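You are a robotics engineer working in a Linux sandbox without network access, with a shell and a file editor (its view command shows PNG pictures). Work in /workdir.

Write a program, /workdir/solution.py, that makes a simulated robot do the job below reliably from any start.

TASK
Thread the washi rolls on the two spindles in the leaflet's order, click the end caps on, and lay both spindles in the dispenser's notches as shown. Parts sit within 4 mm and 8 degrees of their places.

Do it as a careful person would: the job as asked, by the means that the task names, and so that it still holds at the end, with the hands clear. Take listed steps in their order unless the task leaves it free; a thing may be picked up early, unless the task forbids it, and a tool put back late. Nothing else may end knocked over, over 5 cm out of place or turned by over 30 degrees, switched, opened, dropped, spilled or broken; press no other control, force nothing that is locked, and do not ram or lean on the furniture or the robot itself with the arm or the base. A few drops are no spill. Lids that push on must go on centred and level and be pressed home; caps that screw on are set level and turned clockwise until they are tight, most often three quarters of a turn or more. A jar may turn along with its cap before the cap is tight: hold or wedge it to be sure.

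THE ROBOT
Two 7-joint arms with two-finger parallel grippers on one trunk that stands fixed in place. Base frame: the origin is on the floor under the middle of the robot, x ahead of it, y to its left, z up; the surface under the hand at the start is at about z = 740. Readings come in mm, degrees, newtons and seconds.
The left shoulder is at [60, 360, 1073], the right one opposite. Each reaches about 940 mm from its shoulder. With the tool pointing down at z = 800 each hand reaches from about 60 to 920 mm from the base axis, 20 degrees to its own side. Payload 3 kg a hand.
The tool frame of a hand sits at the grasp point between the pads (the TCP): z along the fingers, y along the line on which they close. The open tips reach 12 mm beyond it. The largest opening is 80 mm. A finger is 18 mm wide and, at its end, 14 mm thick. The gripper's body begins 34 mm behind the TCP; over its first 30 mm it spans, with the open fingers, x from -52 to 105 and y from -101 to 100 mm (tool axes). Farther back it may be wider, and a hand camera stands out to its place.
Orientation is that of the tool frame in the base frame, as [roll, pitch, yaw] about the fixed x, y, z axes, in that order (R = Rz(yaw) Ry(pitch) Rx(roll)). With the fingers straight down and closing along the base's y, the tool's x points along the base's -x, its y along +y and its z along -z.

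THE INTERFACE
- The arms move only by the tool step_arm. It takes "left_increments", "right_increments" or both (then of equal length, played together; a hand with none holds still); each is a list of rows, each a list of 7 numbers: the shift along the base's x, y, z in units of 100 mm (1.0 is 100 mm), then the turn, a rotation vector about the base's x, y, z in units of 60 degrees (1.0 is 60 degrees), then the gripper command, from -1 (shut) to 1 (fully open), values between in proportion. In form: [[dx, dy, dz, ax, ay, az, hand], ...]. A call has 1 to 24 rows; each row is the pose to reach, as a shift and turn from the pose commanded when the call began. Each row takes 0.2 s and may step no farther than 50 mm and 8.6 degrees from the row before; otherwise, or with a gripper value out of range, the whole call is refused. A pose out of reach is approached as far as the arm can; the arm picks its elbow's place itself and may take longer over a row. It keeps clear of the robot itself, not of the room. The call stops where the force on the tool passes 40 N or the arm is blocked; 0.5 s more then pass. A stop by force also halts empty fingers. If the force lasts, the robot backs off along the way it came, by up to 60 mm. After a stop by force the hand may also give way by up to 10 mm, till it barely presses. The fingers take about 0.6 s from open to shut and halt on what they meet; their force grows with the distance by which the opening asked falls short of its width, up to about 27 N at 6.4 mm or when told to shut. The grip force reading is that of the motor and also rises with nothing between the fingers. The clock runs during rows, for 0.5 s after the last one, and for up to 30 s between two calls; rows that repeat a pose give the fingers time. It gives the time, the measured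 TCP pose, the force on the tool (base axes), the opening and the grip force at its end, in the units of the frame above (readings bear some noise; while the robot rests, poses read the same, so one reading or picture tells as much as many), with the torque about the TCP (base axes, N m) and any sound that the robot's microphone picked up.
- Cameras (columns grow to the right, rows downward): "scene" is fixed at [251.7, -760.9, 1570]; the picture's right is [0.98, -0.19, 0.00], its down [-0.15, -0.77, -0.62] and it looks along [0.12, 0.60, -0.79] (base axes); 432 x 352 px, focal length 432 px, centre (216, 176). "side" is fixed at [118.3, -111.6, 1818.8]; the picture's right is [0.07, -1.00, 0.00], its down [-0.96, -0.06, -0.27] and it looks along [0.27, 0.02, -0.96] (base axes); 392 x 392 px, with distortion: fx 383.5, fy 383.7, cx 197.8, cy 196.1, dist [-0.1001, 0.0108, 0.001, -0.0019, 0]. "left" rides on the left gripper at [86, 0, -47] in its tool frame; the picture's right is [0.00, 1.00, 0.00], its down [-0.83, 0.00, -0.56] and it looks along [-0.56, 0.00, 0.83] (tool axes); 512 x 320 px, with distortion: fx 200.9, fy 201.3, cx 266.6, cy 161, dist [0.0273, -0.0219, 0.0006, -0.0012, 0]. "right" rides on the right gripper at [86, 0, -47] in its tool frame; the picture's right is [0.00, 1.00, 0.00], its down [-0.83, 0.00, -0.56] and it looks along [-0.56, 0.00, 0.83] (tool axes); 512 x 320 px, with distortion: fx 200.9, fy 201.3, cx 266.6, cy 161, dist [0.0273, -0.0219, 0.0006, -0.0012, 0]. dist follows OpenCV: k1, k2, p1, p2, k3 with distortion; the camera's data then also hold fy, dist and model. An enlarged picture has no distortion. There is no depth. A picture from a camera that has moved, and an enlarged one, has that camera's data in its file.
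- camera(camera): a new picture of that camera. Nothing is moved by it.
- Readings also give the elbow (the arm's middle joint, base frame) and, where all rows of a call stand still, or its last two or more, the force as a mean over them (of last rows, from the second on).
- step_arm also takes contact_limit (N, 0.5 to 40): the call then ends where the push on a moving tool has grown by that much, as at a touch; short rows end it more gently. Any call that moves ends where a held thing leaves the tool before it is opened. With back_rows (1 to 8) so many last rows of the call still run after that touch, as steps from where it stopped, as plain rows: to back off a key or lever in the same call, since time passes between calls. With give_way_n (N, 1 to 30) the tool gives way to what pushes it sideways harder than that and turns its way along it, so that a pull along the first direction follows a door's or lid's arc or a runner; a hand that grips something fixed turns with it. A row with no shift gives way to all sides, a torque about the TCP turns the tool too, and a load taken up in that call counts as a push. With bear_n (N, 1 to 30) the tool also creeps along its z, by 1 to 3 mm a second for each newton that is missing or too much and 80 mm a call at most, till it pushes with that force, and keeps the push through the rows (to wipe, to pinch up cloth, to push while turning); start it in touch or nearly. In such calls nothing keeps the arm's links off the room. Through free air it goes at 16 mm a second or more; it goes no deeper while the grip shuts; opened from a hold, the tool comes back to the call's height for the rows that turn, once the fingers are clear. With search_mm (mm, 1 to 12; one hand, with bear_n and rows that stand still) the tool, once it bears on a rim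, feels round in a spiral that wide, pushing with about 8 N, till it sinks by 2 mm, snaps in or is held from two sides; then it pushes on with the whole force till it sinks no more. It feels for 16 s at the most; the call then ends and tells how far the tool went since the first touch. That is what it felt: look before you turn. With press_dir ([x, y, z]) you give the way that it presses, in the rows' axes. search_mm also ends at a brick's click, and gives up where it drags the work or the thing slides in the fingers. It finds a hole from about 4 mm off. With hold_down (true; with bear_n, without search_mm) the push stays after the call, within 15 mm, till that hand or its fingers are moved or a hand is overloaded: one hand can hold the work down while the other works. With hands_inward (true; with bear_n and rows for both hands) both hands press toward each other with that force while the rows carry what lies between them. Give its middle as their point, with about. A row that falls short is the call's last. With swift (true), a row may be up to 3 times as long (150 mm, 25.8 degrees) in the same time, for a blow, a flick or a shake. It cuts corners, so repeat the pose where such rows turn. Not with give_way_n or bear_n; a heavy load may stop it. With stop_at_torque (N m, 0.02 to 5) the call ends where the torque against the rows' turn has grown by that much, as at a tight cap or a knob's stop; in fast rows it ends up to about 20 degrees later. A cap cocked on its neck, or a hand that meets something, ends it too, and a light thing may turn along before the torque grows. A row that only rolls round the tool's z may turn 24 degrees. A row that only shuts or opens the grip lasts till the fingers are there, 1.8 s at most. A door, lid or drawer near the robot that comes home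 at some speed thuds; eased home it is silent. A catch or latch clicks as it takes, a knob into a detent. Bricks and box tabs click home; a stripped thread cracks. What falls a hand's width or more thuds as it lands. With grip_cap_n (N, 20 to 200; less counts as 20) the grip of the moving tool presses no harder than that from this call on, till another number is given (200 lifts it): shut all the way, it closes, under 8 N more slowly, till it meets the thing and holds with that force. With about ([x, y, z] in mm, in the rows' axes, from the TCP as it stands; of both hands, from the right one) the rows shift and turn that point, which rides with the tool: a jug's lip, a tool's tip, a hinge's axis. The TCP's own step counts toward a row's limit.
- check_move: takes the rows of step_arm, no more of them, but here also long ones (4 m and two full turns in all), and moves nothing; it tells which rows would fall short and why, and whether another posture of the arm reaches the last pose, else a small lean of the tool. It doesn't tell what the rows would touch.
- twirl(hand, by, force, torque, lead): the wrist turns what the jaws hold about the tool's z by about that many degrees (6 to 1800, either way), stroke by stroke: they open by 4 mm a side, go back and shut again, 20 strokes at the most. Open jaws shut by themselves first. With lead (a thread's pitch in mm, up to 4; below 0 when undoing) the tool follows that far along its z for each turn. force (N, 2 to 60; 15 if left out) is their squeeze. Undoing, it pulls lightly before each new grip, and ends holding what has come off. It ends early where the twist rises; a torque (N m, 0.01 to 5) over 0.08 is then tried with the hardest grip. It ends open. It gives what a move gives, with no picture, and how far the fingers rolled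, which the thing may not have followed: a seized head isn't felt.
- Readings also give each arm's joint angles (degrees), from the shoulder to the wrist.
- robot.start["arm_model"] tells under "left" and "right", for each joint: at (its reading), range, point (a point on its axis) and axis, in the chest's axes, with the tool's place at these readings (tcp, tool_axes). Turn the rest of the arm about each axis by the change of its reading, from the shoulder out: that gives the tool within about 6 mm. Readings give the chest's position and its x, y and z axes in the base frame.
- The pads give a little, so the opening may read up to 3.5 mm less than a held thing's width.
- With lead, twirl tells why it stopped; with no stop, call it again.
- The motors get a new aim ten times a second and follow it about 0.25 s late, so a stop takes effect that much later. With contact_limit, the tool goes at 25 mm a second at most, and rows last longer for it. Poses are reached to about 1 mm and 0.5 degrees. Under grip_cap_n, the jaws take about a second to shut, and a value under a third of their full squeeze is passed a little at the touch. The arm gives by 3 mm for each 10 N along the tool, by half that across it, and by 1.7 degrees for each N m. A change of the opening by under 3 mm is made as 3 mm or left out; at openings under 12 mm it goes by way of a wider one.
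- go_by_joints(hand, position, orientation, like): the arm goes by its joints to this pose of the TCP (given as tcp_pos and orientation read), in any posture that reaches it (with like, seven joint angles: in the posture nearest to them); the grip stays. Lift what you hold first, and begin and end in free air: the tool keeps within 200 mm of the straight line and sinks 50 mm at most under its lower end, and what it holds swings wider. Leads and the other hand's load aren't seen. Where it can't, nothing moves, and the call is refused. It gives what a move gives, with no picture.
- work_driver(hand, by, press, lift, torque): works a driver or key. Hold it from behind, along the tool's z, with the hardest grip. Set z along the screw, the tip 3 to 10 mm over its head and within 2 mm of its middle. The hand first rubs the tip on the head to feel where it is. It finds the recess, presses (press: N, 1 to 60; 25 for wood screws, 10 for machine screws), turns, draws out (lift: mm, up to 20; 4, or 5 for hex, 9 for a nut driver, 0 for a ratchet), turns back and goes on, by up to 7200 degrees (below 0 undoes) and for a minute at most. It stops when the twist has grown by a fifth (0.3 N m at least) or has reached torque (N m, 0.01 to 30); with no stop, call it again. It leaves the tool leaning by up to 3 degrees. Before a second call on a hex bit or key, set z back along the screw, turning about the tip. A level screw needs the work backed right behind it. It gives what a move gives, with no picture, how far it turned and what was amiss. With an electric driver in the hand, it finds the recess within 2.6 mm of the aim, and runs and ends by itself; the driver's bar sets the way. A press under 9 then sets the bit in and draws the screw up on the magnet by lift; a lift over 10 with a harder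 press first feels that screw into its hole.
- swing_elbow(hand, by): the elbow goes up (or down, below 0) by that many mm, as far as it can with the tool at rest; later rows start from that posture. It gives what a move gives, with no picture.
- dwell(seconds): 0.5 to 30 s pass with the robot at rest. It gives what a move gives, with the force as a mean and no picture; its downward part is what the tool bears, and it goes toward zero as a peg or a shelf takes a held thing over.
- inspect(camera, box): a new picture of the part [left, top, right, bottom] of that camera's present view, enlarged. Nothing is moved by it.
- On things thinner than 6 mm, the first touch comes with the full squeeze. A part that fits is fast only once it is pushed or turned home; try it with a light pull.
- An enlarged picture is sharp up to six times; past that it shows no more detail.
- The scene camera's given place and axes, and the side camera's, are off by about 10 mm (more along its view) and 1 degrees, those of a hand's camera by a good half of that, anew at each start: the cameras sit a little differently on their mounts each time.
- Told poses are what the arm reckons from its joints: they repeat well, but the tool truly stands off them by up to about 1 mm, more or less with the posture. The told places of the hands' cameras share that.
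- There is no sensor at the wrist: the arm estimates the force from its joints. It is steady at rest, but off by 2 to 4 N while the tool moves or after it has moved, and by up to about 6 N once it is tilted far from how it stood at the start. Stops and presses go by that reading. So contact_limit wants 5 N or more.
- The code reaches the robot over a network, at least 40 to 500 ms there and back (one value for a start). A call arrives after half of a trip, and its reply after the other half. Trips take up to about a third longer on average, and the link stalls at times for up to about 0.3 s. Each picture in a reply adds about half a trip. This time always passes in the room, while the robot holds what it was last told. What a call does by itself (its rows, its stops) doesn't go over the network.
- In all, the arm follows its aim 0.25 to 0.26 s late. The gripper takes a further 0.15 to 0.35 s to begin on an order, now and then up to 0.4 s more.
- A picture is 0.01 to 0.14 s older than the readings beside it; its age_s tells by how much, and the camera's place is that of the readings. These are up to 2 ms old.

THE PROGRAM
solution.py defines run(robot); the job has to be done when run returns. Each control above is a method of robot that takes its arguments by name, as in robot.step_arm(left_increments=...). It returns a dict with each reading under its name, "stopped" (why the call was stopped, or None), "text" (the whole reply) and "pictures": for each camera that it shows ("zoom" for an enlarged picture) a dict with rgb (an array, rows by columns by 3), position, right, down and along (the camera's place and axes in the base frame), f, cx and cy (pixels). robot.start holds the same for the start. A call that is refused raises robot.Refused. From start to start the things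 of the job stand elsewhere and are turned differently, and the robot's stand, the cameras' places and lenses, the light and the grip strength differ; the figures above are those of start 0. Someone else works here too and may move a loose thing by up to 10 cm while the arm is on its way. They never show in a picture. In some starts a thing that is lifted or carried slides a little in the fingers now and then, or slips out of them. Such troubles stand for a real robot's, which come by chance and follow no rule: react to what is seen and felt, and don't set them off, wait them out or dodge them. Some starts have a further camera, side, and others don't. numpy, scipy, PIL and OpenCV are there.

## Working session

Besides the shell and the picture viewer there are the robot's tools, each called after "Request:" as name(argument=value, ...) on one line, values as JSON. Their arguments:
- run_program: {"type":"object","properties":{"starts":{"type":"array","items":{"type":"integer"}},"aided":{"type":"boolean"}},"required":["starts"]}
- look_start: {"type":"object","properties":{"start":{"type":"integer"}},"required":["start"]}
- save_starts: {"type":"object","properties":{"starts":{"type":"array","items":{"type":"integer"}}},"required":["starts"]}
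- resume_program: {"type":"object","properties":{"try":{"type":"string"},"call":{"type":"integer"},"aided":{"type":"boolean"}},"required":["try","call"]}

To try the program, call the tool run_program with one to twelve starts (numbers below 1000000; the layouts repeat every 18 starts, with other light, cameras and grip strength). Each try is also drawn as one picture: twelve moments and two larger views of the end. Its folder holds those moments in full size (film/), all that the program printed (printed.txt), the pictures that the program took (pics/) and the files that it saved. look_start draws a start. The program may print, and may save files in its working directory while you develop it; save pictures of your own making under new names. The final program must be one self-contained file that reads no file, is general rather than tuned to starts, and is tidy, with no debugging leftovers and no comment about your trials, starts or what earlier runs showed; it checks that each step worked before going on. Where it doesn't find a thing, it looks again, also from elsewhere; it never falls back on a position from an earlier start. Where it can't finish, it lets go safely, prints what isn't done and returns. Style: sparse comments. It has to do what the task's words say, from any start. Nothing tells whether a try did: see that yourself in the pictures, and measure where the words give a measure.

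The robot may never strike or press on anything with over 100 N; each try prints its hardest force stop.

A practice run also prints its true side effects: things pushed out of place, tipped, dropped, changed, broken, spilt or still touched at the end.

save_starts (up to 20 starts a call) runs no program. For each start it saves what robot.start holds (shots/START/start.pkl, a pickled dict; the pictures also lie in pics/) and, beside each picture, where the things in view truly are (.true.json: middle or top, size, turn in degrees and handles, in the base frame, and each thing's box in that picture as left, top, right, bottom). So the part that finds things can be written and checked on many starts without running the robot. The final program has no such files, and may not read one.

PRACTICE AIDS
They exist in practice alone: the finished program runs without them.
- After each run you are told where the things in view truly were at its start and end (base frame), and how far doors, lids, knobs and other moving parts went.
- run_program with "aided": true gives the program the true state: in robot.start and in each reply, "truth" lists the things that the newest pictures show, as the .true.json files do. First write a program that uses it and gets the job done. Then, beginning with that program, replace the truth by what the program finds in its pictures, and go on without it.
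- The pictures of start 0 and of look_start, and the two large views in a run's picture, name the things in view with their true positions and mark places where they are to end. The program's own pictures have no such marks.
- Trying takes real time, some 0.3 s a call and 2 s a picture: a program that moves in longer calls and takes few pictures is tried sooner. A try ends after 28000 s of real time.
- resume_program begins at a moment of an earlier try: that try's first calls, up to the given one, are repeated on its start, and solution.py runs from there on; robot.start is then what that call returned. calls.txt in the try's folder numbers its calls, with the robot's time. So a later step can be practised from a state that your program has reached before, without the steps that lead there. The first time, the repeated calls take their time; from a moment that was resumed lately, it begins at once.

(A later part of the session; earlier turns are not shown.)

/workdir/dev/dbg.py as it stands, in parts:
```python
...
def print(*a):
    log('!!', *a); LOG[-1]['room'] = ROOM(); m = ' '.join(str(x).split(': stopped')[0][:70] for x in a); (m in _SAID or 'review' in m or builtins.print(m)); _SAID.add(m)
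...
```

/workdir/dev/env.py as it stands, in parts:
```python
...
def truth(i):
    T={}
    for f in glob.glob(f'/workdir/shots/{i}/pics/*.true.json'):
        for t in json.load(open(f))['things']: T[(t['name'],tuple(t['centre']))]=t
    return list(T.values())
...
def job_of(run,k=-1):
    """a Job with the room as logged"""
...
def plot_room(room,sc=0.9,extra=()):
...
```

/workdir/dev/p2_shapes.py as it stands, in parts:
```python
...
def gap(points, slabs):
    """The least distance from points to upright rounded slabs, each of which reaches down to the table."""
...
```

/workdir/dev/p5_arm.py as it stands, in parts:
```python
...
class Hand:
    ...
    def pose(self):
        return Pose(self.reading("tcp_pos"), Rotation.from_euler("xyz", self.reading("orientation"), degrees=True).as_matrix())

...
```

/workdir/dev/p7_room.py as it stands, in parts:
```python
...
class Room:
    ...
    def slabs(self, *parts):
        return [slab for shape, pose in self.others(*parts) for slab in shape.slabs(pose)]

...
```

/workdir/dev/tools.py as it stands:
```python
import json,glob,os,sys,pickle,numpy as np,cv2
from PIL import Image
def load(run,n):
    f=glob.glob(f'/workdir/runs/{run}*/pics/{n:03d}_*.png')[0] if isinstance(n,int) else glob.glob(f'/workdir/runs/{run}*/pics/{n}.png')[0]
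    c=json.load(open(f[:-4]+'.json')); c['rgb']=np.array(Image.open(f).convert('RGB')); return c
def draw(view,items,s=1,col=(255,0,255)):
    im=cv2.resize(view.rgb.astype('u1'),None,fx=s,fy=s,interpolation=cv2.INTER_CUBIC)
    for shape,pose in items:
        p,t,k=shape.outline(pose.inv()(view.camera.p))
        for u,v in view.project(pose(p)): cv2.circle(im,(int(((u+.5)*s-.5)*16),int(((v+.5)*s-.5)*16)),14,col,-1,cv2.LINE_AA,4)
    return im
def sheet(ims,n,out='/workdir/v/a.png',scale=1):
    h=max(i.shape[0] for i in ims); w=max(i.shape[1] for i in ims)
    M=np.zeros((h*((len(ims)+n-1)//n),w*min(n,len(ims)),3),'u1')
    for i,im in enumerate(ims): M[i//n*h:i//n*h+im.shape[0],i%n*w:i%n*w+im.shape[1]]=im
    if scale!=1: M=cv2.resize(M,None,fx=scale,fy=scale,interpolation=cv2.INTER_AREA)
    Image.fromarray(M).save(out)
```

Request:
run_program(starts=[11,12,13,14,15,16,17,5])

```text
start 11: the program ran to its end; ended at 674 s after 505 calls; force stops 0; side effects: none; picture: runs/012_start11/film.png
truly, at the start (base frame, mm): washi tape dispenser middle [358.0, 66.0, 789.0], turned -2.0 degrees; wooden spindle middle [529.0, 392.0, 807.0], turned 80.0 degrees; red washi roll middle [522.0, 13.0, 756.0], turned 127.0 degrees; orange washi roll middle [521.0, -145.0, 756.0], turned 50.0 degrees; yellow washi roll middle [352.0, 225.0, 756.0], turned -81.0 degrees; green washi roll middle [607.0, 55.0, 756.0], turned -165.0 degrees; teal washi roll middle [576.0, 161.0, 756.0], turned 15.0 degrees; wooden spindle middle [431.0, -381.0, 807.0], turned 37.0 degrees; blue washi roll middle [434.0, -307.0, 756.0], turned -91.0 degrees; purple washi roll middle [428.0, 332.0, 756.0], turned 134.0 degrees; pink washi roll middle [349.0, -148.0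, 756.0], turned -55.0 degrees; brown washi roll middle [520.0, -385.0, 756.0], turned -23.0 degrees; black washi roll middle [656.0, -307.0, 755.0], turned -158.0 degrees; white end cap middle [649.0, 156.0, 754.0], turned 47.0 degrees; white end cap middle [405.0, -220.0, 754.0], turned 27.0 degrees; washi dispenser leaflet middle [823.0, -52.0, 873.0], turned -86.0 degrees
truly, at the end (base frame, mm): washi tape dispenser middle [357.0, 65.0, 789.0], turned -2.0 degrees; wooden spindle middle [357.0, 29.0, 794.0], turned -100.0 degrees; red washi roll middle [323.0, 31.0, 792.0], turned -106.0 degrees; orange washi roll middle [338.0, 30.0, 792.0], turned -104.0 degrees; yellow washi roll middle [353.0, 28.0, 793.0], turned 86.0 degrees; green washi roll middle [369.0, 28.0, 793.0], turned -86.0 degrees; teal washi roll middle [384.0, 28.0, 794.0], turned 92.0 degrees; wooden spindle middle [359.0, 108.0, 818.0], turned -95.0 degrees; blue washi roll middle [325.0, 108.0, 816.0], turned 88.0 degrees; purple washi roll middle [341.0, 108.0, 816.0], turned -94.0 degrees; pink washi roll middle [356.0, 107.0, 817.0], turned 88.0 degrees; brown washi roll middle [372.0, 107.0, 817.0], turned 91.0 degrees; black washi roll middle [387.0, 106.0, 818.0], turned 88.0 degrees; white end cap middle [397.0, 27.0, 795.0], turned -143.0 degrees; white end cap middle [400.0, 106.0, 819.0], turned -150.0 degrees; yellow stamped t-shirt middle [590.0, -733.0, 770.0], its own corners (two of the hem, then the upper outer ends) [[555.0, -722.0, 742.0], [564.0, -664.0, 742.0], [546.0, -701.0, 763.0], [624.0, -733.0, 741.0]], the middle of its top edge [623.0, -670.0, 742.0], 21% lying open
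the spindle left the fingers
wall 856 cpu 34 pics 209

start 12: the program ran to its end; ended at 800 s after 543 calls; force stops 0; side effects: none; picture: runs/012_start12/film.png
truly, at the start (base frame, mm): washi tape dispenser middle [509.0, 41.0, 790.0], turned -91.0 degrees; wooden spindle middle [382.0, 355.0, 807.0], turned 97.0 degrees; red washi roll middle [474.0, 252.0, 756.0], turned 40.0 degrees; orange washi roll middle [508.0, -114.0, 756.0], turned -175.0 degrees; yellow washi roll middle [352.0, 287.0, 756.0], turned -68.0 degrees; green washi roll middle [584.0, 434.0, 756.0], turned 159.0 degrees; teal washi roll middle [349.0, 55.0, 756.0], turned 93.0 degrees; wooden spindle middle [488.0, -370.0, 807.0], turned 100.0 degrees; blue washi roll middle [357.0, -299.0, 756.0], turned -174.0 degrees; purple washi roll middle [569.0, 142.0, 756.0], turned -83.0 degrees; pink washi roll middle [368.0, -229.0, 756.0], turned 174.0 degrees; brown washi roll middle [447.0, -249.0, 756.0], turned -85.0 degrees; black washi roll middle [366.0, -148.0, 756.0], turned 124.0 degrees; white end cap middle [444.0, 357.0, 754.0], turned 7.0 degrees; white end cap middle [627.0, -326.0, 754.0], turned -174.0 degrees; washi dispenser project board middle [492.0, 41.0, 750.0], turned -91.0 degrees
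truly, at the end (base frame, mm): washi tape dispenser middle [509.0, 41.0, 790.0], turned -91.0 degrees; wooden spindle middle [473.0, 41.0, 795.0], turned 179.0 degrees; red washi roll middle [474.0, 74.0, 794.0], turned -1.0 degrees; orange washi roll middle [473.0, 59.0, 794.0], turned 179.0 degrees; yellow washi roll middle [473.0, 44.0, 794.0], turned -1.0 degrees; green washi roll middle [473.0, 29.0, 794.0], turned 179.0 degrees; teal washi roll middle [473.0, 13.0, 794.0], turned 179.0 degrees; wooden spindle middle [553.0, 40.0, 819.0], turned 179.0 degrees; blue washi roll middle [553.0, 73.0, 818.0], turned 179.0 degrees; purple washi roll middle [553.0, 58.0, 818.0], turned 179.0 degrees; pink washi roll middle [553.0, 43.0, 818.0], turned -1.0 degrees; brown washi roll middle [553.0, 28.0, 818.0], turned -1.0 degrees; black washi roll middle [552.0, 13.0, 818.0], turned 179.0 degrees; white end cap middle [473.0, 0.0, 795.0], turned -1.0 degrees; white end cap middle [552.0, -1.0, 819.0], turned -1.0 degrees; yellow stamped t-shirt middle [590.0, -683.0, 770.0], its own corners (two of the hem, then the upper outer ends) [[555.0, -672.0, 742.0], [564.0, -614.0, 742.0], [546.0, -651.0, 763.0], [624.0, -683.0, 741.0]], the middle of its top edge [623.0, -620.0, 742.0], 21% lying open
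the spindle left the fingers
the cap left the fingers
the pink roll isn't where it was
wall 986 cpu 47 pics 226

start 13: the program ran to its end; ended at 640 s after 510 calls; force stops 0; side effects: none; picture: runs/012_start13/film.png
truly, at the start (base frame, mm): washi tape dispenser middle [534.0, -126.0, 790.0], turned 107.0 degrees; wooden spindle middle [352.0, -31.0, 807.0], turned -110.0 degrees; red washi roll middle [343.0, 44.0, 756.0], turned 38.0 degrees; orange washi roll middle [386.0, -466.0, 756.0], turned -147.0 degrees; yellow washi roll middle [432.0, 56.0, 756.0], turned -140.0 degrees; green washi roll middle [388.0, 283.0, 756.0], turned -59.0 degrees; teal washi roll middle [528.0, 38.0, 756.0], turned 12.0 degrees; wooden spindle middle [313.0, -210.0, 807.0], turned 38.0 degrees; blue washi roll middle [445.0, -334.0, 756.0], turned 155.0 degrees; purple washi roll middle [505.0, 165.0, 756.0], turned -34.0 degrees; pink washi roll middle [492.0, -258.0, 756.0], turned 112.0 degrees; brown washi roll middle [498.0, -492.0, 756.0], turned 0.0 degrees; black washi roll middle [290.0, -281.0, 755.0], turned 172.0 degrees; white end cap middle [609.0, 241.0, 754.0], turned 151.0 degrees; white end cap middle [537.0, -377.0, 754.0], turned -114.0 degrees; washi dispenser project board middle [451.0, -93.0, 750.0], turned -90.0 degrees
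truly, at the end (base frame, mm): washi tape dispenser middle [534.0, -126.0, 790.0], turned 107.0 degrees; wooden spindle middle [569.0, -115.0, 795.0], turned -163.0 degrees; red washi roll middle [579.0, -148.0, 794.0], turned -163.0 degrees; orange washi roll middle [575.0, -133.0, 794.0], turned -163.0 degrees; yellow washi roll middle [570.0, -119.0, 794.0], turned 17.0 degrees; green washi roll middle [566.0, -104.0, 794.0], turned -163.0 degrees; teal washi roll middle [561.0, -90.0, 794.0], turned 17.0 degrees; wooden spindle middle [493.0, -139.0, 819.0], turned 17.0 degrees; blue washi roll middle [502.0, -171.0, 818.0], turned -163.0 degrees; purple washi roll middle [498.0, -157.0, 818.0], turned -163.0 degrees; pink washi roll middle [494.0, -142.0, 818.0], turned -163.0 degrees; brown washi roll middle [489.0, -127.0, 818.0], turned 17.0 degrees; black washi roll middle [485.0, -113.0, 818.0], turned -163.0 degrees; white end cap middle [557.0, -77.0, 795.0], turned 17.0 degrees; white end cap middle [481.0, -100.0, 819.0], turned -163.0 degrees; yellow stamped t-shirt middle [539.0, -783.0, 770.0], its own corners (two of the hem, then the upper outer ends) [[504.0, -772.0, 742.0], [514.0, -714.0, 742.0], [495.0, -751.0, 763.0], [574.0, -783.0, 741.0]], the middle of its top edge [572.0, -720.0, 742.0], 21% lying open
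wall 838 cpu 45 pics 214

start 14: the program ran to its end; ended at 580 s after 359 calls; force stops 0; side effects: none; picture: runs/012_start14/film.png
truly, at the start (base frame, mm): washi tape dispenser middle [581.0, 99.0, 790.0], turned 1.0 degrees; wooden spindle middle [695.0, 89.0, 807.0], turned 59.0 degrees; red washi roll middle [629.0, 286.0, 756.0], turned -159.0 degrees; orange washi roll middle [679.0, -333.0, 756.0], turned -3.0 degrees; yellow washi roll middle [450.0, 32.0, 756.0], turned 69.0 degrees; green washi roll middle [407.0, 138.0, 756.0], turned -39.0 degrees; teal washi roll middle [553.0, 215.0, 756.0], turned 175.0 degrees; wooden spindle middle [397.0, -116.0, 807.0], turned -65.0 degrees; blue washi roll middle [455.0, -272.0, 756.0], turned -113.0 degrees; purple washi roll middle [570.0, 439.0, 756.0], turned -163.0 degrees; pink washi roll middle [572.0, -376.0, 756.0], turned 115.0 degrees; brown washi roll middle [593.0, -225.0, 756.0], turned 22.0 degrees; black washi roll middle [562.0, -83.0, 756.0], turned 27.0 degrees; white end cap middle [688.0, 165.0, 754.0], turned 139.0 degrees; white end cap middle [685.0, -147.0, 754.0], turned 52.0 degrees; washi dispenser project board middle [550.0, 19.0, 750.0], turned -89.0 degrees
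truly, at the end (base frame, mm): washi tape dispenser middle [583.0, 99.0, 790.0], turned 0.0 degrees; wooden spindle middle [504.0, 133.0, 807.0], turned -101.0 degrees; red washi roll middle [503.0, 134.0, 773.0], turned 43.0 degrees; orange washi roll middle [503.0, 133.0, 788.0], turned 178.0 degrees; yellow washi roll middle [503.0, 134.0, 803.0], turned -162.0 degrees; green washi roll middle [503.0, 134.0, 835.0], turned 91.0 degrees; teal washi roll middle [553.0, 215.0, 756.0], turned 175.0 degrees; wooden spindle middle [506.0, -96.0, 807.0], turned -75.0 degrees; blue washi roll middle [455.0, -272.0, 756.0], turned -113.0 degrees; purple washi roll middle [570.0, 439.0, 756.0], turned -163.0 degrees; pink washi roll middle [572.0, -376.0, 756.0], turned 115.0 degrees; brown washi roll middle [593.0, -225.0, 756.0], turned 22.0 degrees; black washi roll middle [562.0, -83.0, 756.0], turned 27.0 degrees; white end cap middle [688.0, 165.0, 754.0], turned 139.0 degrees; white end cap middle [685.0, -147.0, 754.0], turned 52.0 degrees; yellow stamped t-shirt middle [639.0, -683.0, 770.0], its own corners (two of the hem, then the upper outer ends) [[604.0, -672.0, 742.0], [614.0, -614.0, 742.0], [595.0, -651.0, 763.0], [674.0, -683.0, 741.0]], the middle of its top edge [672.0, -620.0, 742.0], 21% lying open
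the left hand met something on its way down
the red roll didn't go in
the green roll isn't seen in its place
the green roll isn't where it was
the green roll is out of reach
Stopped: too many tries. Not done: threading the green roll; threading
wall 685 cpu 133 pics 157

start 15: the program ran to its end; ended at 749 s after 493 calls; force stops 0; side effects: none; picture: runs/012_start15/film.png
truly, at the start (base frame, mm): washi tape dispenser middle [563.0, -13.0, 790.0], turned -89.0 degrees; wooden spindle middle [592.0, 245.0, 807.0], turned 28.0 degrees; red washi roll middle [663.0, 338.0, 756.0], turned 78.0 degrees; orange washi roll middle [654.0, -153.0, 756.0], turned 88.0 degrees; yellow washi roll middle [401.0, 203.0, 756.0], turned -83.0 degrees; green washi roll middle [452.0, 364.0, 756.0], turned -109.0 degrees; teal washi roll middle [657.0, 137.0, 756.0], turned 161.0 degrees; wooden spindle middle [556.0, -259.0, 807.0], turned 175.0 degrees; blue washi roll middle [567.0, -333.0, 756.0], turned 109.0 degrees; purple washi roll middle [485.0, 175.0, 756.0], turned 25.0 degrees; pink washi roll middle [670.0, -253.0, 756.0], turned 55.0 degrees; brown washi roll middle [387.0, -301.0, 755.0], turned 99.0 degrees; black washi roll middle [424.0, -150.0, 756.0], turned 141.0 degrees; white end cap middle [671.0, 274.0, 754.0], turned 17.0 degrees; white end cap middle [679.0, -65.0, 754.0], turned 177.0 degrees; washi dispenser project board middle [546.0, -13.0, 750.0], turned -89.0 degrees
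truly, at the end (base frame, mm): washi tape dispenser middle [563.0, -13.0, 790.0], turned -89.0 degrees; wooden spindle middle [526.0, -15.0, 795.0], turned 0.0 degrees; red washi roll middle [526.0, 19.0, 794.0], turned 180.0 degrees; orange washi roll middle [526.0, 4.0, 794.0], turned 180.0 degrees; yellow washi roll middle [526.0, -11.0, 794.0], turned 0.0 degrees; green washi roll middle [526.0, -26.0, 794.0], turned 180.0 degrees; teal washi roll middle [526.0, -42.0, 794.0], turned 180.0 degrees; wooden spindle middle [606.0, -13.0, 819.0], turned 0.0 degrees; blue washi roll middle [607.0, 21.0, 818.0], turned -180.0 degrees; purple washi roll middle [607.0, 5.0, 818.0], turned 0.0 degrees; pink washi roll middle [606.0, -10.0, 818.0], turned 180.0 degrees; brown washi roll middle [606.0, -25.0, 818.0], turned -180.0 degrees; black washi roll middle [607.0, -40.0, 818.0], turned -180.0 degrees; white end cap middle [526.0, -55.0, 795.0], turned 0.0 degrees; white end cap middle [607.0, -53.0, 819.0], turned 0.0 degrees; yellow stamped t-shirt middle [639.0, -683.0, 770.0], its own corners (two of the hem, then the upper outer ends) [[604.0, -672.0, 742.0], [614.0, -614.0, 742.0], [595.0, -651.0, 763.0], [674.0, -683.0, 741.0]], the middle of its top edge [672.0, -620.0, 742.0], 21% lying open
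wall 908 cpu 34 pics 205

start 16: the program ran to its end; ended at 725 s after 506 calls; force stops 0; side effects: none; picture: runs/012_start16/film.png
truly, at the start (base frame, mm): washi tape dispenser middle [575.0, -130.0, 790.0], turned 15.0 degrees; wooden spindle middle [352.0, -40.0, 807.0], turned 17.0 degrees; red washi roll middle [530.0, 96.0, 756.0], turned 120.0 degrees; orange washi roll middle [468.0, -347.0, 756.0], turned -111.0 degrees; yellow washi roll middle [531.0, 345.0, 756.0], turned -105.0 degrees; green washi roll middle [631.0, 78.0, 756.0], turned 53.0 degrees; teal washi roll middle [379.0, 29.0, 756.0], turned 66.0 degrees; wooden spindle middle [501.0, -264.0, 807.0], turned -126.0 degrees; blue washi roll middle [622.0, -424.0, 756.0], turned 39.0 degrees; purple washi roll middle [405.0, 226.0, 756.0], turned 67.0 degrees; pink washi roll middle [353.0, -326.0, 755.0], turned -22.0 degrees; brown washi roll middle [614.0, -350.0, 756.0], turned 96.0 degrees; black washi roll middle [404.0, -202.0, 756.0], turned 95.0 degrees; white end cap middle [541.0, 165.0, 754.0], turned -107.0 degrees; white end cap middle [456.0, -425.0, 754.0], turned -47.0 degrees; washi dispenser leaflet middle [823.0, -172.0, 873.0], turned -85.0 degrees
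truly, at the end (base frame, mm): washi tape dispenser middle [575.0, -131.0, 790.0], turned 15.0 degrees; wooden spindle middle [585.0, -167.0, 795.0], turned -75.0 degrees; red washi roll middle [552.0, -175.0, 794.0], turned 105.0 degrees; orange washi roll middle [567.0, -171.0, 794.0], turned 105.0 degrees; yellow washi roll middle [582.0, -168.0, 794.0], turned 105.0 degrees; green washi roll middle [597.0, -164.0, 794.0], turned -75.0 degrees; teal washi roll middle [611.0, -160.0, 794.0], turned -75.0 degrees; wooden spindle middle [564.0, -89.0, 819.0], turned 105.0 degrees; blue washi roll middle [531.0, -97.0, 818.0], turned -76.0 degrees; purple washi roll middle [546.0, -93.0, 818.0], turned -76.0 degrees; pink washi roll middle [561.0, -89.0, 818.0], turned -76.0 degrees; brown washi roll middle [575.0, -85.0, 818.0], turned -75.0 degrees; black washi roll middle [590.0, -81.0, 818.0], turned 105.0 degrees; white end cap middle [624.0, -156.0, 795.0], turned 105.0 degrees; white end cap middle [603.0, -78.0, 819.0], turned -75.0 degrees; yellow stamped t-shirt middle [590.0, -783.0, 770.0], its own corners (two of the hem, then the upper outer ends) [[555.0, -772.0, 742.0], [564.0, -714.0, 742.0], [546.0, -751.0, 763.0], [624.0, -783.0, 741.0]], the middle of its top edge [623.0, -720.0, 742.0], 21% lying open
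the orange roll isn't where it was
wall 908 cpu 46 pics 211

start 17: the program ran to its end; ended at 1005 s after 559 calls; force stops 0; side effects: none; picture: runs/012_start17/film.png
truly, at the start (base frame, mm): washi tape dispenser middle [491.0, -11.0, 790.0], turned 21.0 degrees; wooden spindle middle [650.0, -11.0, 807.0], turned 111.0 degrees; red washi roll middle [575.0, 393.0, 756.0], turned -123.0 degrees; orange washi roll middle [637.0, -94.0, 756.0], turned 27.0 degrees; yellow washi roll middle [616.0, 58.0, 756.0], turned -10.0 degrees; green washi roll middle [594.0, 268.0, 756.0], turned -101.0 degrees; teal washi roll middle [342.0, 64.0, 755.0], turned 46.0 degrees; wooden spindle middle [463.0, -259.0, 807.0], turned -174.0 degrees; blue washi roll middle [414.0, -333.0, 756.0], turned -173.0 degrees; purple washi roll middle [365.0, 274.0, 756.0], turned 127.0 degrees; pink washi roll middle [656.0, -344.0, 756.0], turned 8.0 degrees; brown washi roll middle [529.0, -378.0, 756.0], turned -34.0 degrees; black washi roll middle [538.0, -303.0, 756.0], turned -11.0 degrees; white end cap middle [596.0, 164.0, 754.0], turned -122.0 degrees; white end cap middle [477.0, -193.0, 754.0], turned 155.0 degrees; washi dispenser leaflet middle [829.0, -54.0, 873.0], turned -99.0 degrees
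truly, at the end (base frame, mm): washi tape dispenser middle [491.0, -11.0, 790.0], turned 21.0 degrees; wooden spindle middle [505.0, -46.0, 795.0], turned -69.0 degrees; red washi roll middle [473.0, -59.0, 794.0], turned 111.0 degrees; orange washi roll middle [488.0, -53.0, 794.0], turned -70.0 degrees; yellow washi roll middle [502.0, -48.0, 794.0], turned -70.0 degrees; green washi roll middle [516.0, -42.0, 794.0], turned 110.0 degrees; teal washi roll middle [530.0, -37.0, 794.0], turned -69.0 degrees; wooden spindle middle [477.0, 29.0, 819.0], turned 111.0 degrees; blue washi roll middle [445.0, 17.0, 818.0], turned 111.0 degrees; purple washi roll middle [460.0, 22.0, 818.0], turned -70.0 degrees; pink washi roll middle [474.0, 27.0, 818.0], turned -70.0 degrees; brown washi roll middle [488.0, 33.0, 818.0], turned -70.0 degrees; black washi roll middle [503.0, 38.0, 818.0], turned -70.0 degrees; white end cap middle [543.0, -32.0, 795.0], turned 111.0 degrees; white end cap middle [515.0, 43.0, 819.0], turned -69.0 degrees; yellow stamped t-shirt middle [590.0, -733.0, 770.0], its own corners (two of the hem, then the upper outer ends) [[555.0, -722.0, 742.0], [564.0, -664.0, 742.0], [546.0, -701.0, 763.0], [624.0, -733.0, 741.0]], the middle of its top edge [623.0, -670.0, 742.0], 21% lying open
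the cap left the fingers
the green roll isn't where it was
the blue roll left the fingers
wall 1190 cpu 56 pics 233

start 5: the program ran to its end; ended at 737 s after 499 calls; force stops 0; side effects: none; picture: runs/012_start5/film.png
truly, at the start (base frame, mm): washi tape dispenser middle [514.0, 150.0, 790.0], turned -90.0 degrees; wooden spindle middle [533.0, 254.0, 807.0], turned 83.0 degrees; red washi roll middle [424.0, 410.0, 756.0], turned -83.0 degrees; orange washi roll middle [547.0, -248.0, 756.0], turned 34.0 degrees; yellow washi roll middle [638.0, 364.0, 756.0], turned 160.0 degrees; green washi roll middle [452.0, 312.0, 756.0], turned 170.0 degrees; teal washi roll middle [338.0, 343.0, 756.0], turned 90.0 degrees; wooden spindle middle [395.0, 122.0, 807.0], turned 40.0 degrees; blue washi roll middle [393.0, -80.0, 756.0], turned -48.0 degrees; purple washi roll middle [630.0, 259.0, 756.0], turned -96.0 degrees; pink washi roll middle [628.0, 7.0, 756.0], turned 47.0 degrees; brown washi roll middle [356.0, 42.0, 756.0], turned -174.0 degrees; black washi roll middle [644.0, -155.0, 756.0], turned -167.0 degrees; white end cap middle [347.0, 463.0, 754.0], turned -112.0 degrees; white end cap middle [365.0, -169.0, 754.0], turned -101.0 degrees; washi dispenser project board middle [497.0, 150.0, 750.0], turned -90.0 degrees
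truly, at the end (base frame, mm): washi tape dispenser middle [514.0, 150.0, 790.0], turned -90.0 degrees; wooden spindle middle [477.0, 149.0, 795.0], turned -180.0 degrees; red washi roll middle [477.0, 183.0, 794.0], turned 0.0 degrees; orange washi roll middle [477.0, 168.0, 794.0], turned -180.0 degrees; yellow washi roll middle [477.0, 153.0, 794.0], turned 0.0 degrees; green washi roll middle [477.0, 138.0, 794.0], turned 180.0 degrees; teal washi roll middle [477.0, 123.0, 794.0], turned 0.0 degrees; wooden spindle middle [558.0, 150.0, 819.0], turned 180.0 degrees; blue washi roll middle [558.0, 184.0, 818.0], turned 0.0 degrees; purple washi roll middle [557.0, 169.0, 818.0], turned 0.0 degrees; pink washi roll middle [557.0, 154.0, 818.0], turned 180.0 degrees; brown washi roll middle [558.0, 138.0, 818.0], turned 180.0 degrees; black washi roll middle [558.0, 123.0, 818.0], turned 0.0 degrees; white end cap middle [477.0, 109.0, 795.0], turned -180.0 degrees; white end cap middle [557.0, 109.0, 819.0], turned 0.0 degrees; yellow stamped t-shirt middle [589.0, -533.0, 770.0], its own corners (two of the hem, then the upper outer ends) [[555.0, -522.0, 742.0], [564.0, -464.0, 742.0], [545.0, -501.0, 763.0], [624.0, -533.0, 741.0]], the middle of its top edge [623.0, -470.0, 742.0], 21% lying open
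wall 920 cpu 39 pics 206
```

```bash
cd /workdir/runs/012_start14; grep -n "^!!\|^> thread\|^> stand\|^> set_down\|^> shift" log.txt | head -60 | cut -c1-140; n=$(grep -n "met something" log.txt | head -1 | cut -d: -f1); sed -n "$((n-22)),$((n+6))p" log.txt | cut -c1-170
```

```text
151:> stand spindle
167:!! the left hand met something on its way down: stopped in row 9 (left hand): the force on the tool changed by as much as was asked; the
168:> set_down left
179:> stand spindle
194:!! the left hand met something on its way down: stopped in row 9 (left hand): the force on the tool changed by as much as was asked; the
195:> set_down left
206:> stand spindle
280:> stand spindle
308:> thread spindle red roll
309:> stand spindle
360:!! the red roll didn't go in
370:> thread spindle red roll
371:> stand spindle
374:> thread spindle orange roll
375:> stand spindle
405:> thread spindle yellow roll
406:> stand spindle
433:> thread spindle green roll
434:> stand spindle
467:!! the green roll isn't seen in its place
732:> thread spindle green roll
733:> stand spindle
735:> shift green roll spindle
744:!! the green roll isn't where it was
938:> thread spindle green roll
939:> stand spindle
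941:> shift green roll spindle
944:!! the green roll is out of reach
946:> thread spindle green roll
947:> stand spindle
949:> shift green roll spindle
952:!! the green roll is out of reach
954:> thread spindle green roll
955:> stand spindle
957:> shift green roll spindle
960:!! the green roll is out of reach
962:> thread spindle green roll
963:> stand spindle
965:> shift green roll spindle
968:!! the green roll is out of reach
970:> thread spindle green roll
971:> stand spindle
973:> shift green roll spindle
976:!! the green roll is out of reach
978:> thread spindle green roll
979:> stand spindle
981:> shift green roll spindle
984:!! the green roll is out of reach
985:!! Stopped: too many tries. Not done: threading the green roll; threading the teal roll; the cap after the teal roll; threading the blue
      fit  pic46 MAT [548.9  19.7 749. ] ax[ 0.   0.  57.3] d[-0.4  0.1  0. ] s=0.74
> clear_sockets
  < move yellow roll cost 0.1 right side -130 pitch 0 cpu0.5
  < move green roll cost 1.3 left side 150 pitch 10 cpu0.2
  < move teal roll cost 3.1 left side 100 pitch -0 cpu1.0
  < move black roll cost 8.9 right side 170 pitch 45 cpu3.2
> stand spindle
  < move spindle cost 3.0 left side 160 pitch -0 cpu0.8
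> take spindle
   #75 r t85 [561.0, -444.3, 1059.1] [-180, 0, -180] Fz0.0 w79.9 J[-8, -5, -1, 127, 0, 58, -9]  
   #76 l t88 [695.6, 87.8, 894.1] [-180, 0, 160] Fz1.1 w42.0 J[16, 36, 7, 92, -5, 51, 6]  
      fit measure pic48 SPINDLE [694.6  90.  749. ] ax[ 0.2 -0.  57.3] d[-0.7  1.7  0.7] s=0.70
   #79 l t90 [695.1, 89.8, 860.2] [-180, 0, 160] Fz0.0 w42.0 J[17, 39, 7, 93, -6, 47, 6]  
      fit measure pic49 SPINDLE [694.5  90.2 749.1] ax[ 0.2 -0.  57.3] d[-0.2  0.2  0. ] s=0.70
   #81 l t92 [694.8, 90.1, 838.0] [-180, 0, 160] Fz1.9 w42.0 J[17, 41, 6, 93, -6, 45, 6]  
   #82 l t93 [694.8, 90.1, 838.2] [-180, 0, 160] Fz1.8 w26.7 J[17, 41, 6, 93, -6, 45, 6]  
   #83 l t94 [694.8, 90.0, 858.4] [-180, 0, 160] Fz0.4 w26.7 J[17, 39, 7, 93, -6, 47, 6]  
   #84 l t96 [695.1, 90.4, 971.3] [-180, 0, 160] Fz-0.8 w26.7 J[16, 30, 8, 90, -4, 59, 5]  
   #85 l t99 [503.9, 135.8, 971.6] [-180, 0, 180] Fz0.0 w26.7 J[18, 0, 8, 135, 0, 45, 26]  
      fit measure_load pic50 SPINDLE [504.1 135.7 882.7] ax[-0.   0.6 57.3] d[ 0.4 -0.1  0.2] s=0.68
      fit measure pic51 SOCKET [502.8 134.8 749.2] ax[ 0.1  0.1 57.3] d[-0.2  0.5  0.1] s=0.67
   #88 l t103 [503.3, 134.5, 907.8] [-180, 0, 180] Fz0.7 w26.7 J[18, 6, 8, 137, -1, 35, 28] stopped in row 9 (left hand): TOUCH 
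!! the left hand met something on its way down: stopped in row 9 (left hand): the force on the tool changed by as much as was asked; the commanded pose now lies on the ro
> set_down left
   #89 l t105 [503.1, 133.7, 973.0] [-180, 0, 180] Fz-0.6 w26.7 J[18, 0, 8, 135, 0, 45, 26]  
   #90 l t107 [510.8, 338.6, 971.4] [179, 0, -180] Fz-0.4 w26.7 J[6, -8, -3, 144, -2, 44, 4]  
      fit measure_load pic52 SPINDLE [510.6 340.1 882.9] ax[ 0.2 -0.4 57.3] d[-0.3  0.2  0.4] s=0.74
   #92 l t112 [510.5, 338.1, 849.5] [179, 0, -180] Fz1.7 w26.7 J[6, 8, -3, 147, 0, 24, 3]  
   #93 l t114 [511.0, 338.1, 837.9] [179, 0, -180] Fz1.0 w26.7 J[6, 10, -3, 146, 0, 22, 3] stopped in row 5 (left hand): TOUCH 
```

```bash
cd /workdir/runs/012_start14; sed -n "206,279p" log.txt | grep -v "^      fit" | cut -c1-170 | tail -22; echo ...; sed -n "318,366p" log.txt | cut -c1-170 | grep -v "tape"; echo ...;  sed -n "446,467p" log.txt | cut -c1-170
```

```text
> stand spindle
  < move spindle cost 7.7 left side 180 pitch -0 cpu1.3
> take spindle
   #120 l t154 [511.2, 338.5, 895.5] [180, 0, 180] Fz1.0 w41.9 J[4, 1, -2, 146, 0, 31, 3]  
   #123 l t157 [510.5, 339.6, 860.8] [-180, 0, 180] Fz1.1 w41.9 J[4, 7, -1, 146, 0, 26, 1]  
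   #125 l t158 [511.0, 339.1, 837.8] [-180, 0, 180] Fz1.5 w41.9 J[4, 10, -1, 146, 1, 23, 1]  
   #126 l t160 [511.1, 339.1, 837.9] [-180, 0, 180] Fz1.4 w26.7 J[4, 10, -1, 146, 1, 23, 1]  
   #127 l t161 [510.3, 339.4, 857.3] [-180, 0, 180] Fz-0.8 w26.7 J[4, 7, -1, 146, 0, 26, 1]  
   #128 l t163 [510.3, 339.7, 972.2] [-180, 0, 180] Fz1.0 w26.7 J[4, -8, -1, 143, 0, 44, 2]  
   #129 l t168 [504.8, 144.5, 971.9] [-180, 0, 8] Fz0.1 w26.7 J[21, -1, 4, 136, 0, 45, -146]  
   #130 l t168 [502.1, 135.2, 972.3] [-180, 0, 0] Fz-0.7 w26.7 J[22, -1, 4, 135, 0, 45, -153]  
   #133 l t174 [504.0, 133.8, 852.9] [180, 0, 0] Fz-0.1 w26.7 J[22, 13, 4, 138, -2, 27, -151]  
   #136 l t177 [504.7, 134.1, 853.6] [180, -1, 0] Fz-0.4 w26.7 J[22, 13, 4, 138, -2, 27, -150]  
   #137 l t179 [505.6, 133.3, 838.2] [180, -1, 0] Fz3.1 w26.7 J[22, 16, 4, 138, -3, 24, -150]  
> release left
   #139 l t182 [505.4, 133.4, 837.0] [180, -1, 0] Fz0.1 w37.8 J[22, 16, 4, 138, -3, 24, -150]  
   #140 l t183 [504.9, 133.7, 857.3] [180, -1, 0] Fz0.1 w37.8 J[21, 13, 4, 138, -3, 27, -150]  
   #141 l t184 [505.2, 133.7, 895.0] [180, -1, 0] Fz-0.4 w37.8 J[21, 8, 5, 138, -2, 32, -151]  
...
   #174 l t231 [628.1, 288.0, 763.0] [-180, 0, 160] Fz0.3 w57.8 J[3, 35, 3, 120, -4, 24, -9]  
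   #175 l t233 [628.2, 288.4, 762.9] [-180, 0, 160] Fz-0.7 w42.8 J[3, 35, 3, 120, -5, 25, -9]  
   #176 l t234 [628.0, 288.5, 782.7] [-180, 0, 160] Fz0.1 w42.8 J[2, 32, 4, 120, -4, 27, -9]  
   #177 l t236 [627.5, 287.9, 896.3] [-180, 0, 160] Fz0.6 w42.8 J[1, 18, 5, 122, -2, 39, -11]  
   #178 l t240 [504.7, 134.0, 896.8] [180, 0, 0] Fz-0.7 w42.8 J[-7, 9, 34, 137, -8, 34, -147]  
      fit measure_load pic80 ROLL [503.4 134.4 883.4] ax[ 0.1  0.7 57.3] d[-1.1 -0.2  0.1] s=0.78
      fit measure pic81 SPINDLE [504.5 134.1 749.4] ax[-0.1  0.  57.3] d[ 0.5 -0.3  0.1] s=0.64
   #181 l t242 [505.9, 133.9, 884.0] [180, 0, 0] Fz1.0 w42.8 J[-7, 11, 32, 137, -12, 32, -144]  
      fit measure_load pic82 ROLL [505.1 134.7 870.7] ax[-0.3  0.3 57.3] d[0.4 0.2 0.2] s=0.76
      fit measure pic83 SPINDLE [504.9 134.2 749.5] ax[-0.2  0.  57.3] d[0.4 0.1 0. ] s=0.57
   #184 l t243 [505.2, 133.2, 884.3] [180, 0, 0] Fz1.0 w42.8 J[-7, 11, 33, 137, -12, 32, -144]  
   #185 l t246 [505.5, 133.4, 843.5] [180, 0, 0] Fz0.9 w42.7 J[-4, 18, 29, 137, -19, 27, -139] stopped in row 12 (left hand): TOUCH 
      fit measure_load pic84 ROLL [505.  134.5 830.2] ax[-4.2 -0.5 57.1] d[ 0.2  0.3 -0.1] s=0.84
   #187 l t249 [506.0, 133.2, 884.0] [180, 4, 0] Fz-0.7 w42.7 J[-8, 13, 34, 135, -8, 37, -147]  
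      fit measure_load pic85 ROLL [504.4 134.  870.5] ax[-0.1 -0.1 57.3] d[-0.1 -0.2 -0.3] s=0.80
      fit measure pic86 SPINDLE [504.5 134.6 749.2] ax[-0.1 -0.1 57.3] d[-0.4  0.3 -0.2] s=0.58
   #190 l t250 [505.9, 133.2, 883.8] [180, 4, 0] Fz-0.6 w42.7 J[-8, 13, 34, 135, -8, 37, -147]  
      fit measure_load pic87 ROLL [504.5 133.9 870.3] ax[-0.1 -0.1 57.3] d[ 0.2 -0.   0.1] s=0.81
      fit measure pic88 SPINDLE [504.2 134.5 749. ] ax[-0.  -0.  57.3] d[-0.3 -0.1 -0.2] s=0.56
   #193 l t251 [505.0, 133.6, 883.9] [180, 4, 0] Fz-0.2 w42.7 J[-8, 13, 34, 135, -8, 37, -147]  
   #194 l t254 [505.6, 133.9, 844.2] [180, 4, 0] Fz0.6 w42.7 J[-6, 19, 31, 134, -14, 32, -143] stopped in row 12 (left hand): TOUCH 
      fit measure_load pic89 ROLL [504.3 134.7 831. ] ax[-1.3 -0.  57.3] d[0.1 0.  0.2] s=0.84
   #196 l t256 [505.2, 133.7, 883.2] [179, 5, 0] Fz0.7 w42.7 J[-9, 13, 34, 134, -8, 39, -148]  
      fit measure_load pic90 ROLL [503.1 134.2 870.5] ax[ 0.   0.1 57.3] d[-0.4 -0.3  0.5] s=0.80
      fit measure pic91 SPINDLE [503.2 134.1 749. ] ax[ 0.1  0.1 57.3] d[-0.9 -0.3 -0.1] s=0.61
   #199 l t258 [505.4, 134.0, 882.5] [179, 5, 0] Fz2.1 w42.7 J[-9, 13, 34, 134, -8, 38, -148]  
      fit measure_load pic92 ROLL [504.1 134.8 869.2] ax[ 0.   0.  57.3] d[ 0.8  0.3 -0.6] s=0.82
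      fit measure pic93 SPINDLE [503.1 133.8 748.7] ax[ 0.3  0.2 57.3] d[-0.1 -0.3 -0.2] s=0.63
   #202 l t259 [504.9, 133.6, 883.4] [179, 5, 0] Fz1.0 w42.7 J[-9, 13, 34, 134, -8, 39, -148]  
   #203 l t262 [505.1, 133.0, 844.3] [179, 5, 0] Fz0.8 w42.7 J[-6, 19, 31, 134, -13, 34, -144] stopped in row 12 (left hand): TOUCH 
      fit measure_load pic94 ROLL [503.3 133.7 831. ] ax[-0.7  0.  57.3] d[-0.5 -0.1  0. ] s=0.85
   #205 l t264 [505.4, 133.7, 883.5] [179, 6, 0] Fz-1.4 w42.7 J[-9, 14, 35, 133, -7, 40, -148]  
      fit measure_load pic95 ROLL [503.5 134.6 870.3] ax[ 0.6  0.1 57.3] d[0.2 0.2 0. ] s=0.83
      fit measure pic96 SPINDLE [502.7 133.6 748.6] ax[ 0.5  0.4 57.3] d[-0.4 -0.2 -0.1] s=0.67
   #208 l t265 [505.4, 133.2, 883.3] [179, 6, 0] Fz0.5 w42.7 J[-9, 14, 35, 133, -7, 40, -149]  
      fit measure_load pic97 ROLL [503.7 134.3 870.1] ax[ 0.6  0.5 57.3] d[0.1 0.3 0. ] s=0.83
      fit measure pic98 SPINDLE [502.6 133.6 748.6] ax[ 0.5  0.4 57.3] d[-0.1 -0.  -0. ] s=0.64
   #211 l t267 [505.4, 133.5, 883.2] [179, 6, 0] Fz0.3 w42.7 J[-9, 14, 35, 133, -7, 40, -149]  
   #212 l t270 [505.7, 133.2, 844.5] [179, 6, 0] Fz0.2 w42.7 J[-7, 20, 32, 133, -12, 35, -146] stopped in row 12 (left hand): TOUCH 
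      fit measure_load pic99 ROLL [503.8 134.  831.4] ax[-0.3  0.5 57.3] d[-0.2 -0.3  0. ] s=0.88
   #214 l t272 [504.8, 133.4, 882.4] [179, 7, 0] Fz0.6 w42.7 J[-10, 14, 35, 132, -6, 41, -149]  
!! the red roll didn't go in
   #215 l t275 [505.7, 133.0, 831.5] [179, 7, 0] Fz-0.2 w42.7 J[-7, 22, 31, 132, -13, 35, -145] stopped in row 8 (left hand): TOUCH 
> release left
   #216 l t276 [504.7, 133.7, 831.4] [179, 7, 0] Fz0.4 w53.8 J[-7, 22, 32, 132, -13, 35, -145]  
   #217 l t278 [504.6, 133.5, 851.6] [179, 7, 0] Fz0.3 w53.8 J[-8, 19, 33, 133, -10, 37, -147]  
   #218 l t279 [504.4, 133.7, 896.9] [179, 7, 0] Fz0.5 w53.8 J[-11, 12, 37, 133, -5, 43, -150]  
   #219 l t280 [504.2, 133.5, 897.0] [179, 7, 0] Fz0.4 w63.7 J[-11, 12, 37, 132, -5, 43, -150]  
...
   #280 r t371 [406.0, 138.9, 897.4] [180, -1, -130] Fz-2.2 w43.7 J[50, 23, 5, 114, -2, 43, 7]  
   #281 r t376 [502.3, 135.3, 898.2] [180, 0, 0] Fz0.8 w43.7 J[27, 33, 24, 100, -18, 49, -120]  
      fit measure_load pic123 ROLL [502.9 135.9 884.2] ax[-0.4  0.6 57.3] d[0.1 0.7 0.1] s=0.70
      fit measure pic124 L3 [503.2 134.1 750.5] ax[-0.5  0.2 57.3] d[ 0.2 -0.   0. ] s=0.71
   #284 r t377 [502.3, 133.5, 885.4] [-180, 0, 0] Fz1.8 w43.7 J[26, 34, 24, 100, -18, 47, -120]  
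      fit measure_load pic125 ROLL [502.8 134.9 871.7] ax[-0.4 -0.1 57.3] d[-0.1  0.6  0.3] s=0.71
      fit measure pic126 L3 [503.3 134.3 750.6] ax[-0.6  0.2 57.3] d[0.1 0.2 0.1] s=0.67
   #287 r t378 [502.1, 133.6, 885.4] [-180, 0, 0] Fz1.8 w43.7 J[26, 34, 24, 100, -18, 47, -120]  
   #288 r t382 [501.6, 133.1, 842.9] [-180, -1, 0] Fz0.1 w43.7 J[27, 38, 22, 101, -21, 43, -119] stopped in row 12 (right hand): TOUCH 
      fit measure_load pic127 ROLL [503.4 134.3 829.2] ax[-9.5  0.1 56.5] d[ 1.2 -0.2  0. ] s=0.85
> release right
   #290 r t384 [501.6, 133.1, 843.0] [-180, -1, 0] Fz0.1 w53.8 J[27, 38, 22, 101, -21, 43, -119]  
   #291 r t384 [501.8, 132.9, 863.0] [-180, -1, 0] Fz-1.4 w53.8 J[27, 36, 23, 101, -20, 45, -119]  
   #292 r t386 [501.8, 132.6, 894.9] [-180, -1, 0] Fz-3.2 w53.8 J[26, 33, 24, 101, -18, 48, -120]  
      fit confirm pic128 ROLL [502.4 135.2 812.8] ax[-0.3 -0.1 57.3] d[-0.2  0.7  0.2] s=0.21
   #294 r t391 [569.7, -423.8, 1052.8] [180, 0, -172] Fz-1.8 w53.8 J[-1, -4, -6, 126, 0, 57, -14]  
   #295 r t392 [560.2, -444.4, 1060.5] [-180, 0, -180] Fz-1.5 w53.8 J[-2, -6, -7, 127, 0, 58, -9]  
   #296 l t395 [516.4, 136.1, 954.5] [-180, -10, -152] Fz0.4 w63.7 J[8, 5, 15, 129, 8, 51, 46]  
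      fit confirm pic129 ROLL [503.1 134.1 813. ] ax[-0.2  0.3 57.3] d[ 0.5 -0.4  0.4] s=0.30
   #298 l t399 [499.2, 121.2, 954.1] [-180, -10, 98] Fz-0.6 w63.7 J[9, 4, 21, 130, -12, 52, -43]  
      fit confirm pic130 ROLL [502.7 135.3 812.8] ax[-0.7 -0.3 57.3] d[0.  0.8 0.2] s=0.25
!! the green roll isn't seen in its place
```

```bash
cd /workdir/dev; python3 - <<'E'
exec(open('env.py').read())
ims=[]
for d in sorted(glob.glob('/workdir/runs/01[12]*')+glob.glob('/workdir/runs/009_start[12]')):
    r=os.path.basename(d); room=job_of(r,0).room; D=room.dispenser
    g=[gap(k.pose.p[None],D.shape.slabs(D.pose)) for k in room.sockets]
    print(r,np.round(g,1),end=' | ')
    if min(g)<36: ims.append(plot_room(room,.75))
sheet(ims,2)
E
sed -n "468,520p" ../runs/012_start14/log.txt | grep -v "fit recover" | cut -c1-150 | head -20
```

```text
   #300 l t400 [499.1, 121.2, 954.1] [-180, -10, 98] Fz-0.1 w73.6 J[9, 4, 21, 130, -12, 52, -43]  
   #301 l t404 [516.3, 136.4, 953.8] [180, -10, -152] Fz0.0 w73.6 J[9, 5, 14, 129, 8, 51, 46]  
      fit confirm pic131 ROLL [503.2 134.  813. ] ax[-0.3  0.4 57.3] d[ 0.6 -0.5  0.4] s=0.28
   #303 l t407 [499.0, 120.6, 953.8] [180, -10, 98] Fz0.4 w73.6 J[10, 4, 20, 130, -12, 51, -43]  
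      fit confirm pic132 ROLL [502.8 135.  812.3] ax[-0.4  0.1 57.3] d[ 0.1  0.5 -0.3] s=0.22
   #305 l t411 [538.7, 53.8, 1000.0] [-180, -30, 180] Fz0.4 w73.6 J[14, 24, 15, 95, 8, 87, 28]  
   #307 l t413 [607.0, 214.7, 999.4] [-180, -30, 180] Fz0.0 w73.6 J[4, 25, 9, 91, 3, 92, 13]  
   #309 l t416 [598.9, 7.4, 1000.2] [180, -30, 125] Fz0.0 w73.6 J[25, 43, 18, 64, -19, 103, -12]  
      fallen ROLL views3 mid[350.3 114.5 764.4] ax[ 51.1  -0.7 -25.9] merit 0.60
   #311 l t420 [363.9, 112.7, 899.4] [-180, -10, -165] Fz0.9 w73.6 J[15, -5, 22, 153, 16, 39, 39]  
   #313 l t423 [343.8, 102.8, 898.8] [-180, -10, 85] Fz-0.4 w73.6 J[22, -7, 22, 154, -7, 38, -44]  Traceback (most recent call last):
  File "<stdin>", line 4, in <module>
  File "<string>", line 36, in job_of
IndexError: list index out of range
```

View /workdir/v/a.png

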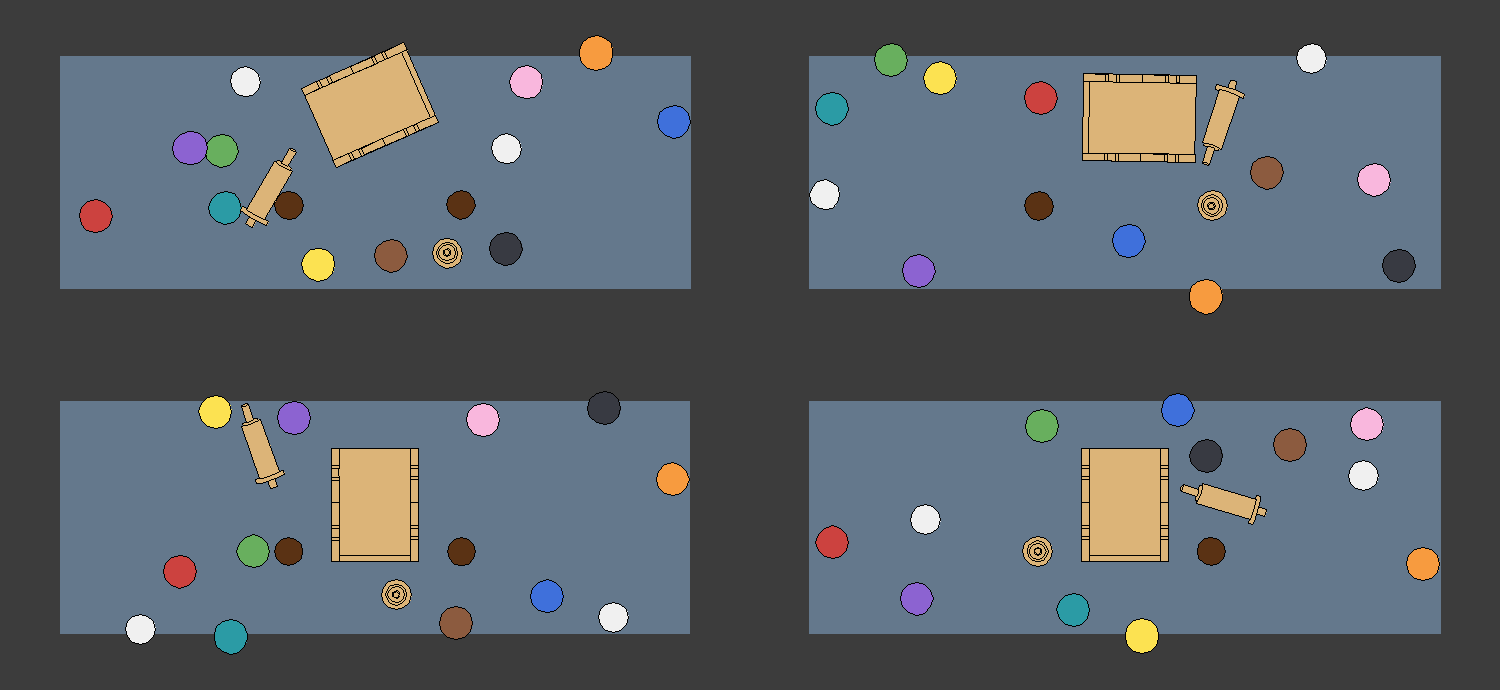

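```bash
cd /workdir/dev; python3 - <<'E'
exec(open('env.py').read())
ims=[]
for d in sorted(glob.glob('/workdir/runs/01[12]*')):
    r=os.path.basename(d); room=job_of(r,0).room; D=room.dispenser
    g=[gap(k.pose.p[None],D.shape.slabs(D.pose)) for k in room.sockets]
    print(r,np.round(g,1),end=' | ')
    if min(g)<36: ims.append(plot_room(room,.5))
sheet(ims,3)
for i in (0,1,2):
    T=truth(i); print([(t['name'],t['centre']) for t in T if 'dispenser' in t['name'] and 'leaflet' not in t['name']])
E
```

```text
011_start10 [57.5 57.5] | 011_start3 [112.8  80.8] | 011_start4 [62.3 84. ] | 011_start5 [56.7 57.6] | 011_start6 [57.1 57.5] | 011_start7 [55.6 58.9] | 011_start8 [57.6 57. ] | 011_start9 [56.9 57.7] | 012_start11 [127.3  38.9] | 012_start12 [57.1 57.6] | 012_start13 [ 71.3 121.7] | 012_start14 [120.7  19.2] | 012_start15 [56.9 57.3] | 012_start16 [ 64.  128.6] | 012_start17 [26.8 43.6] | 012_start5 [57.7 56.6] | [('washi tape dispenser', [513.0, -86.0, 790.0])]
[('washi tape dispenser', [623.0, -44.0, 790.0]), ('washi dispenser project board', [606.0, -44.0, 750.0])]
[('washi tape dispenser', [583.0, 124.0, 790.0]), ('washi dispenser project board', [502.0, 96.0, 750.0])]
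```

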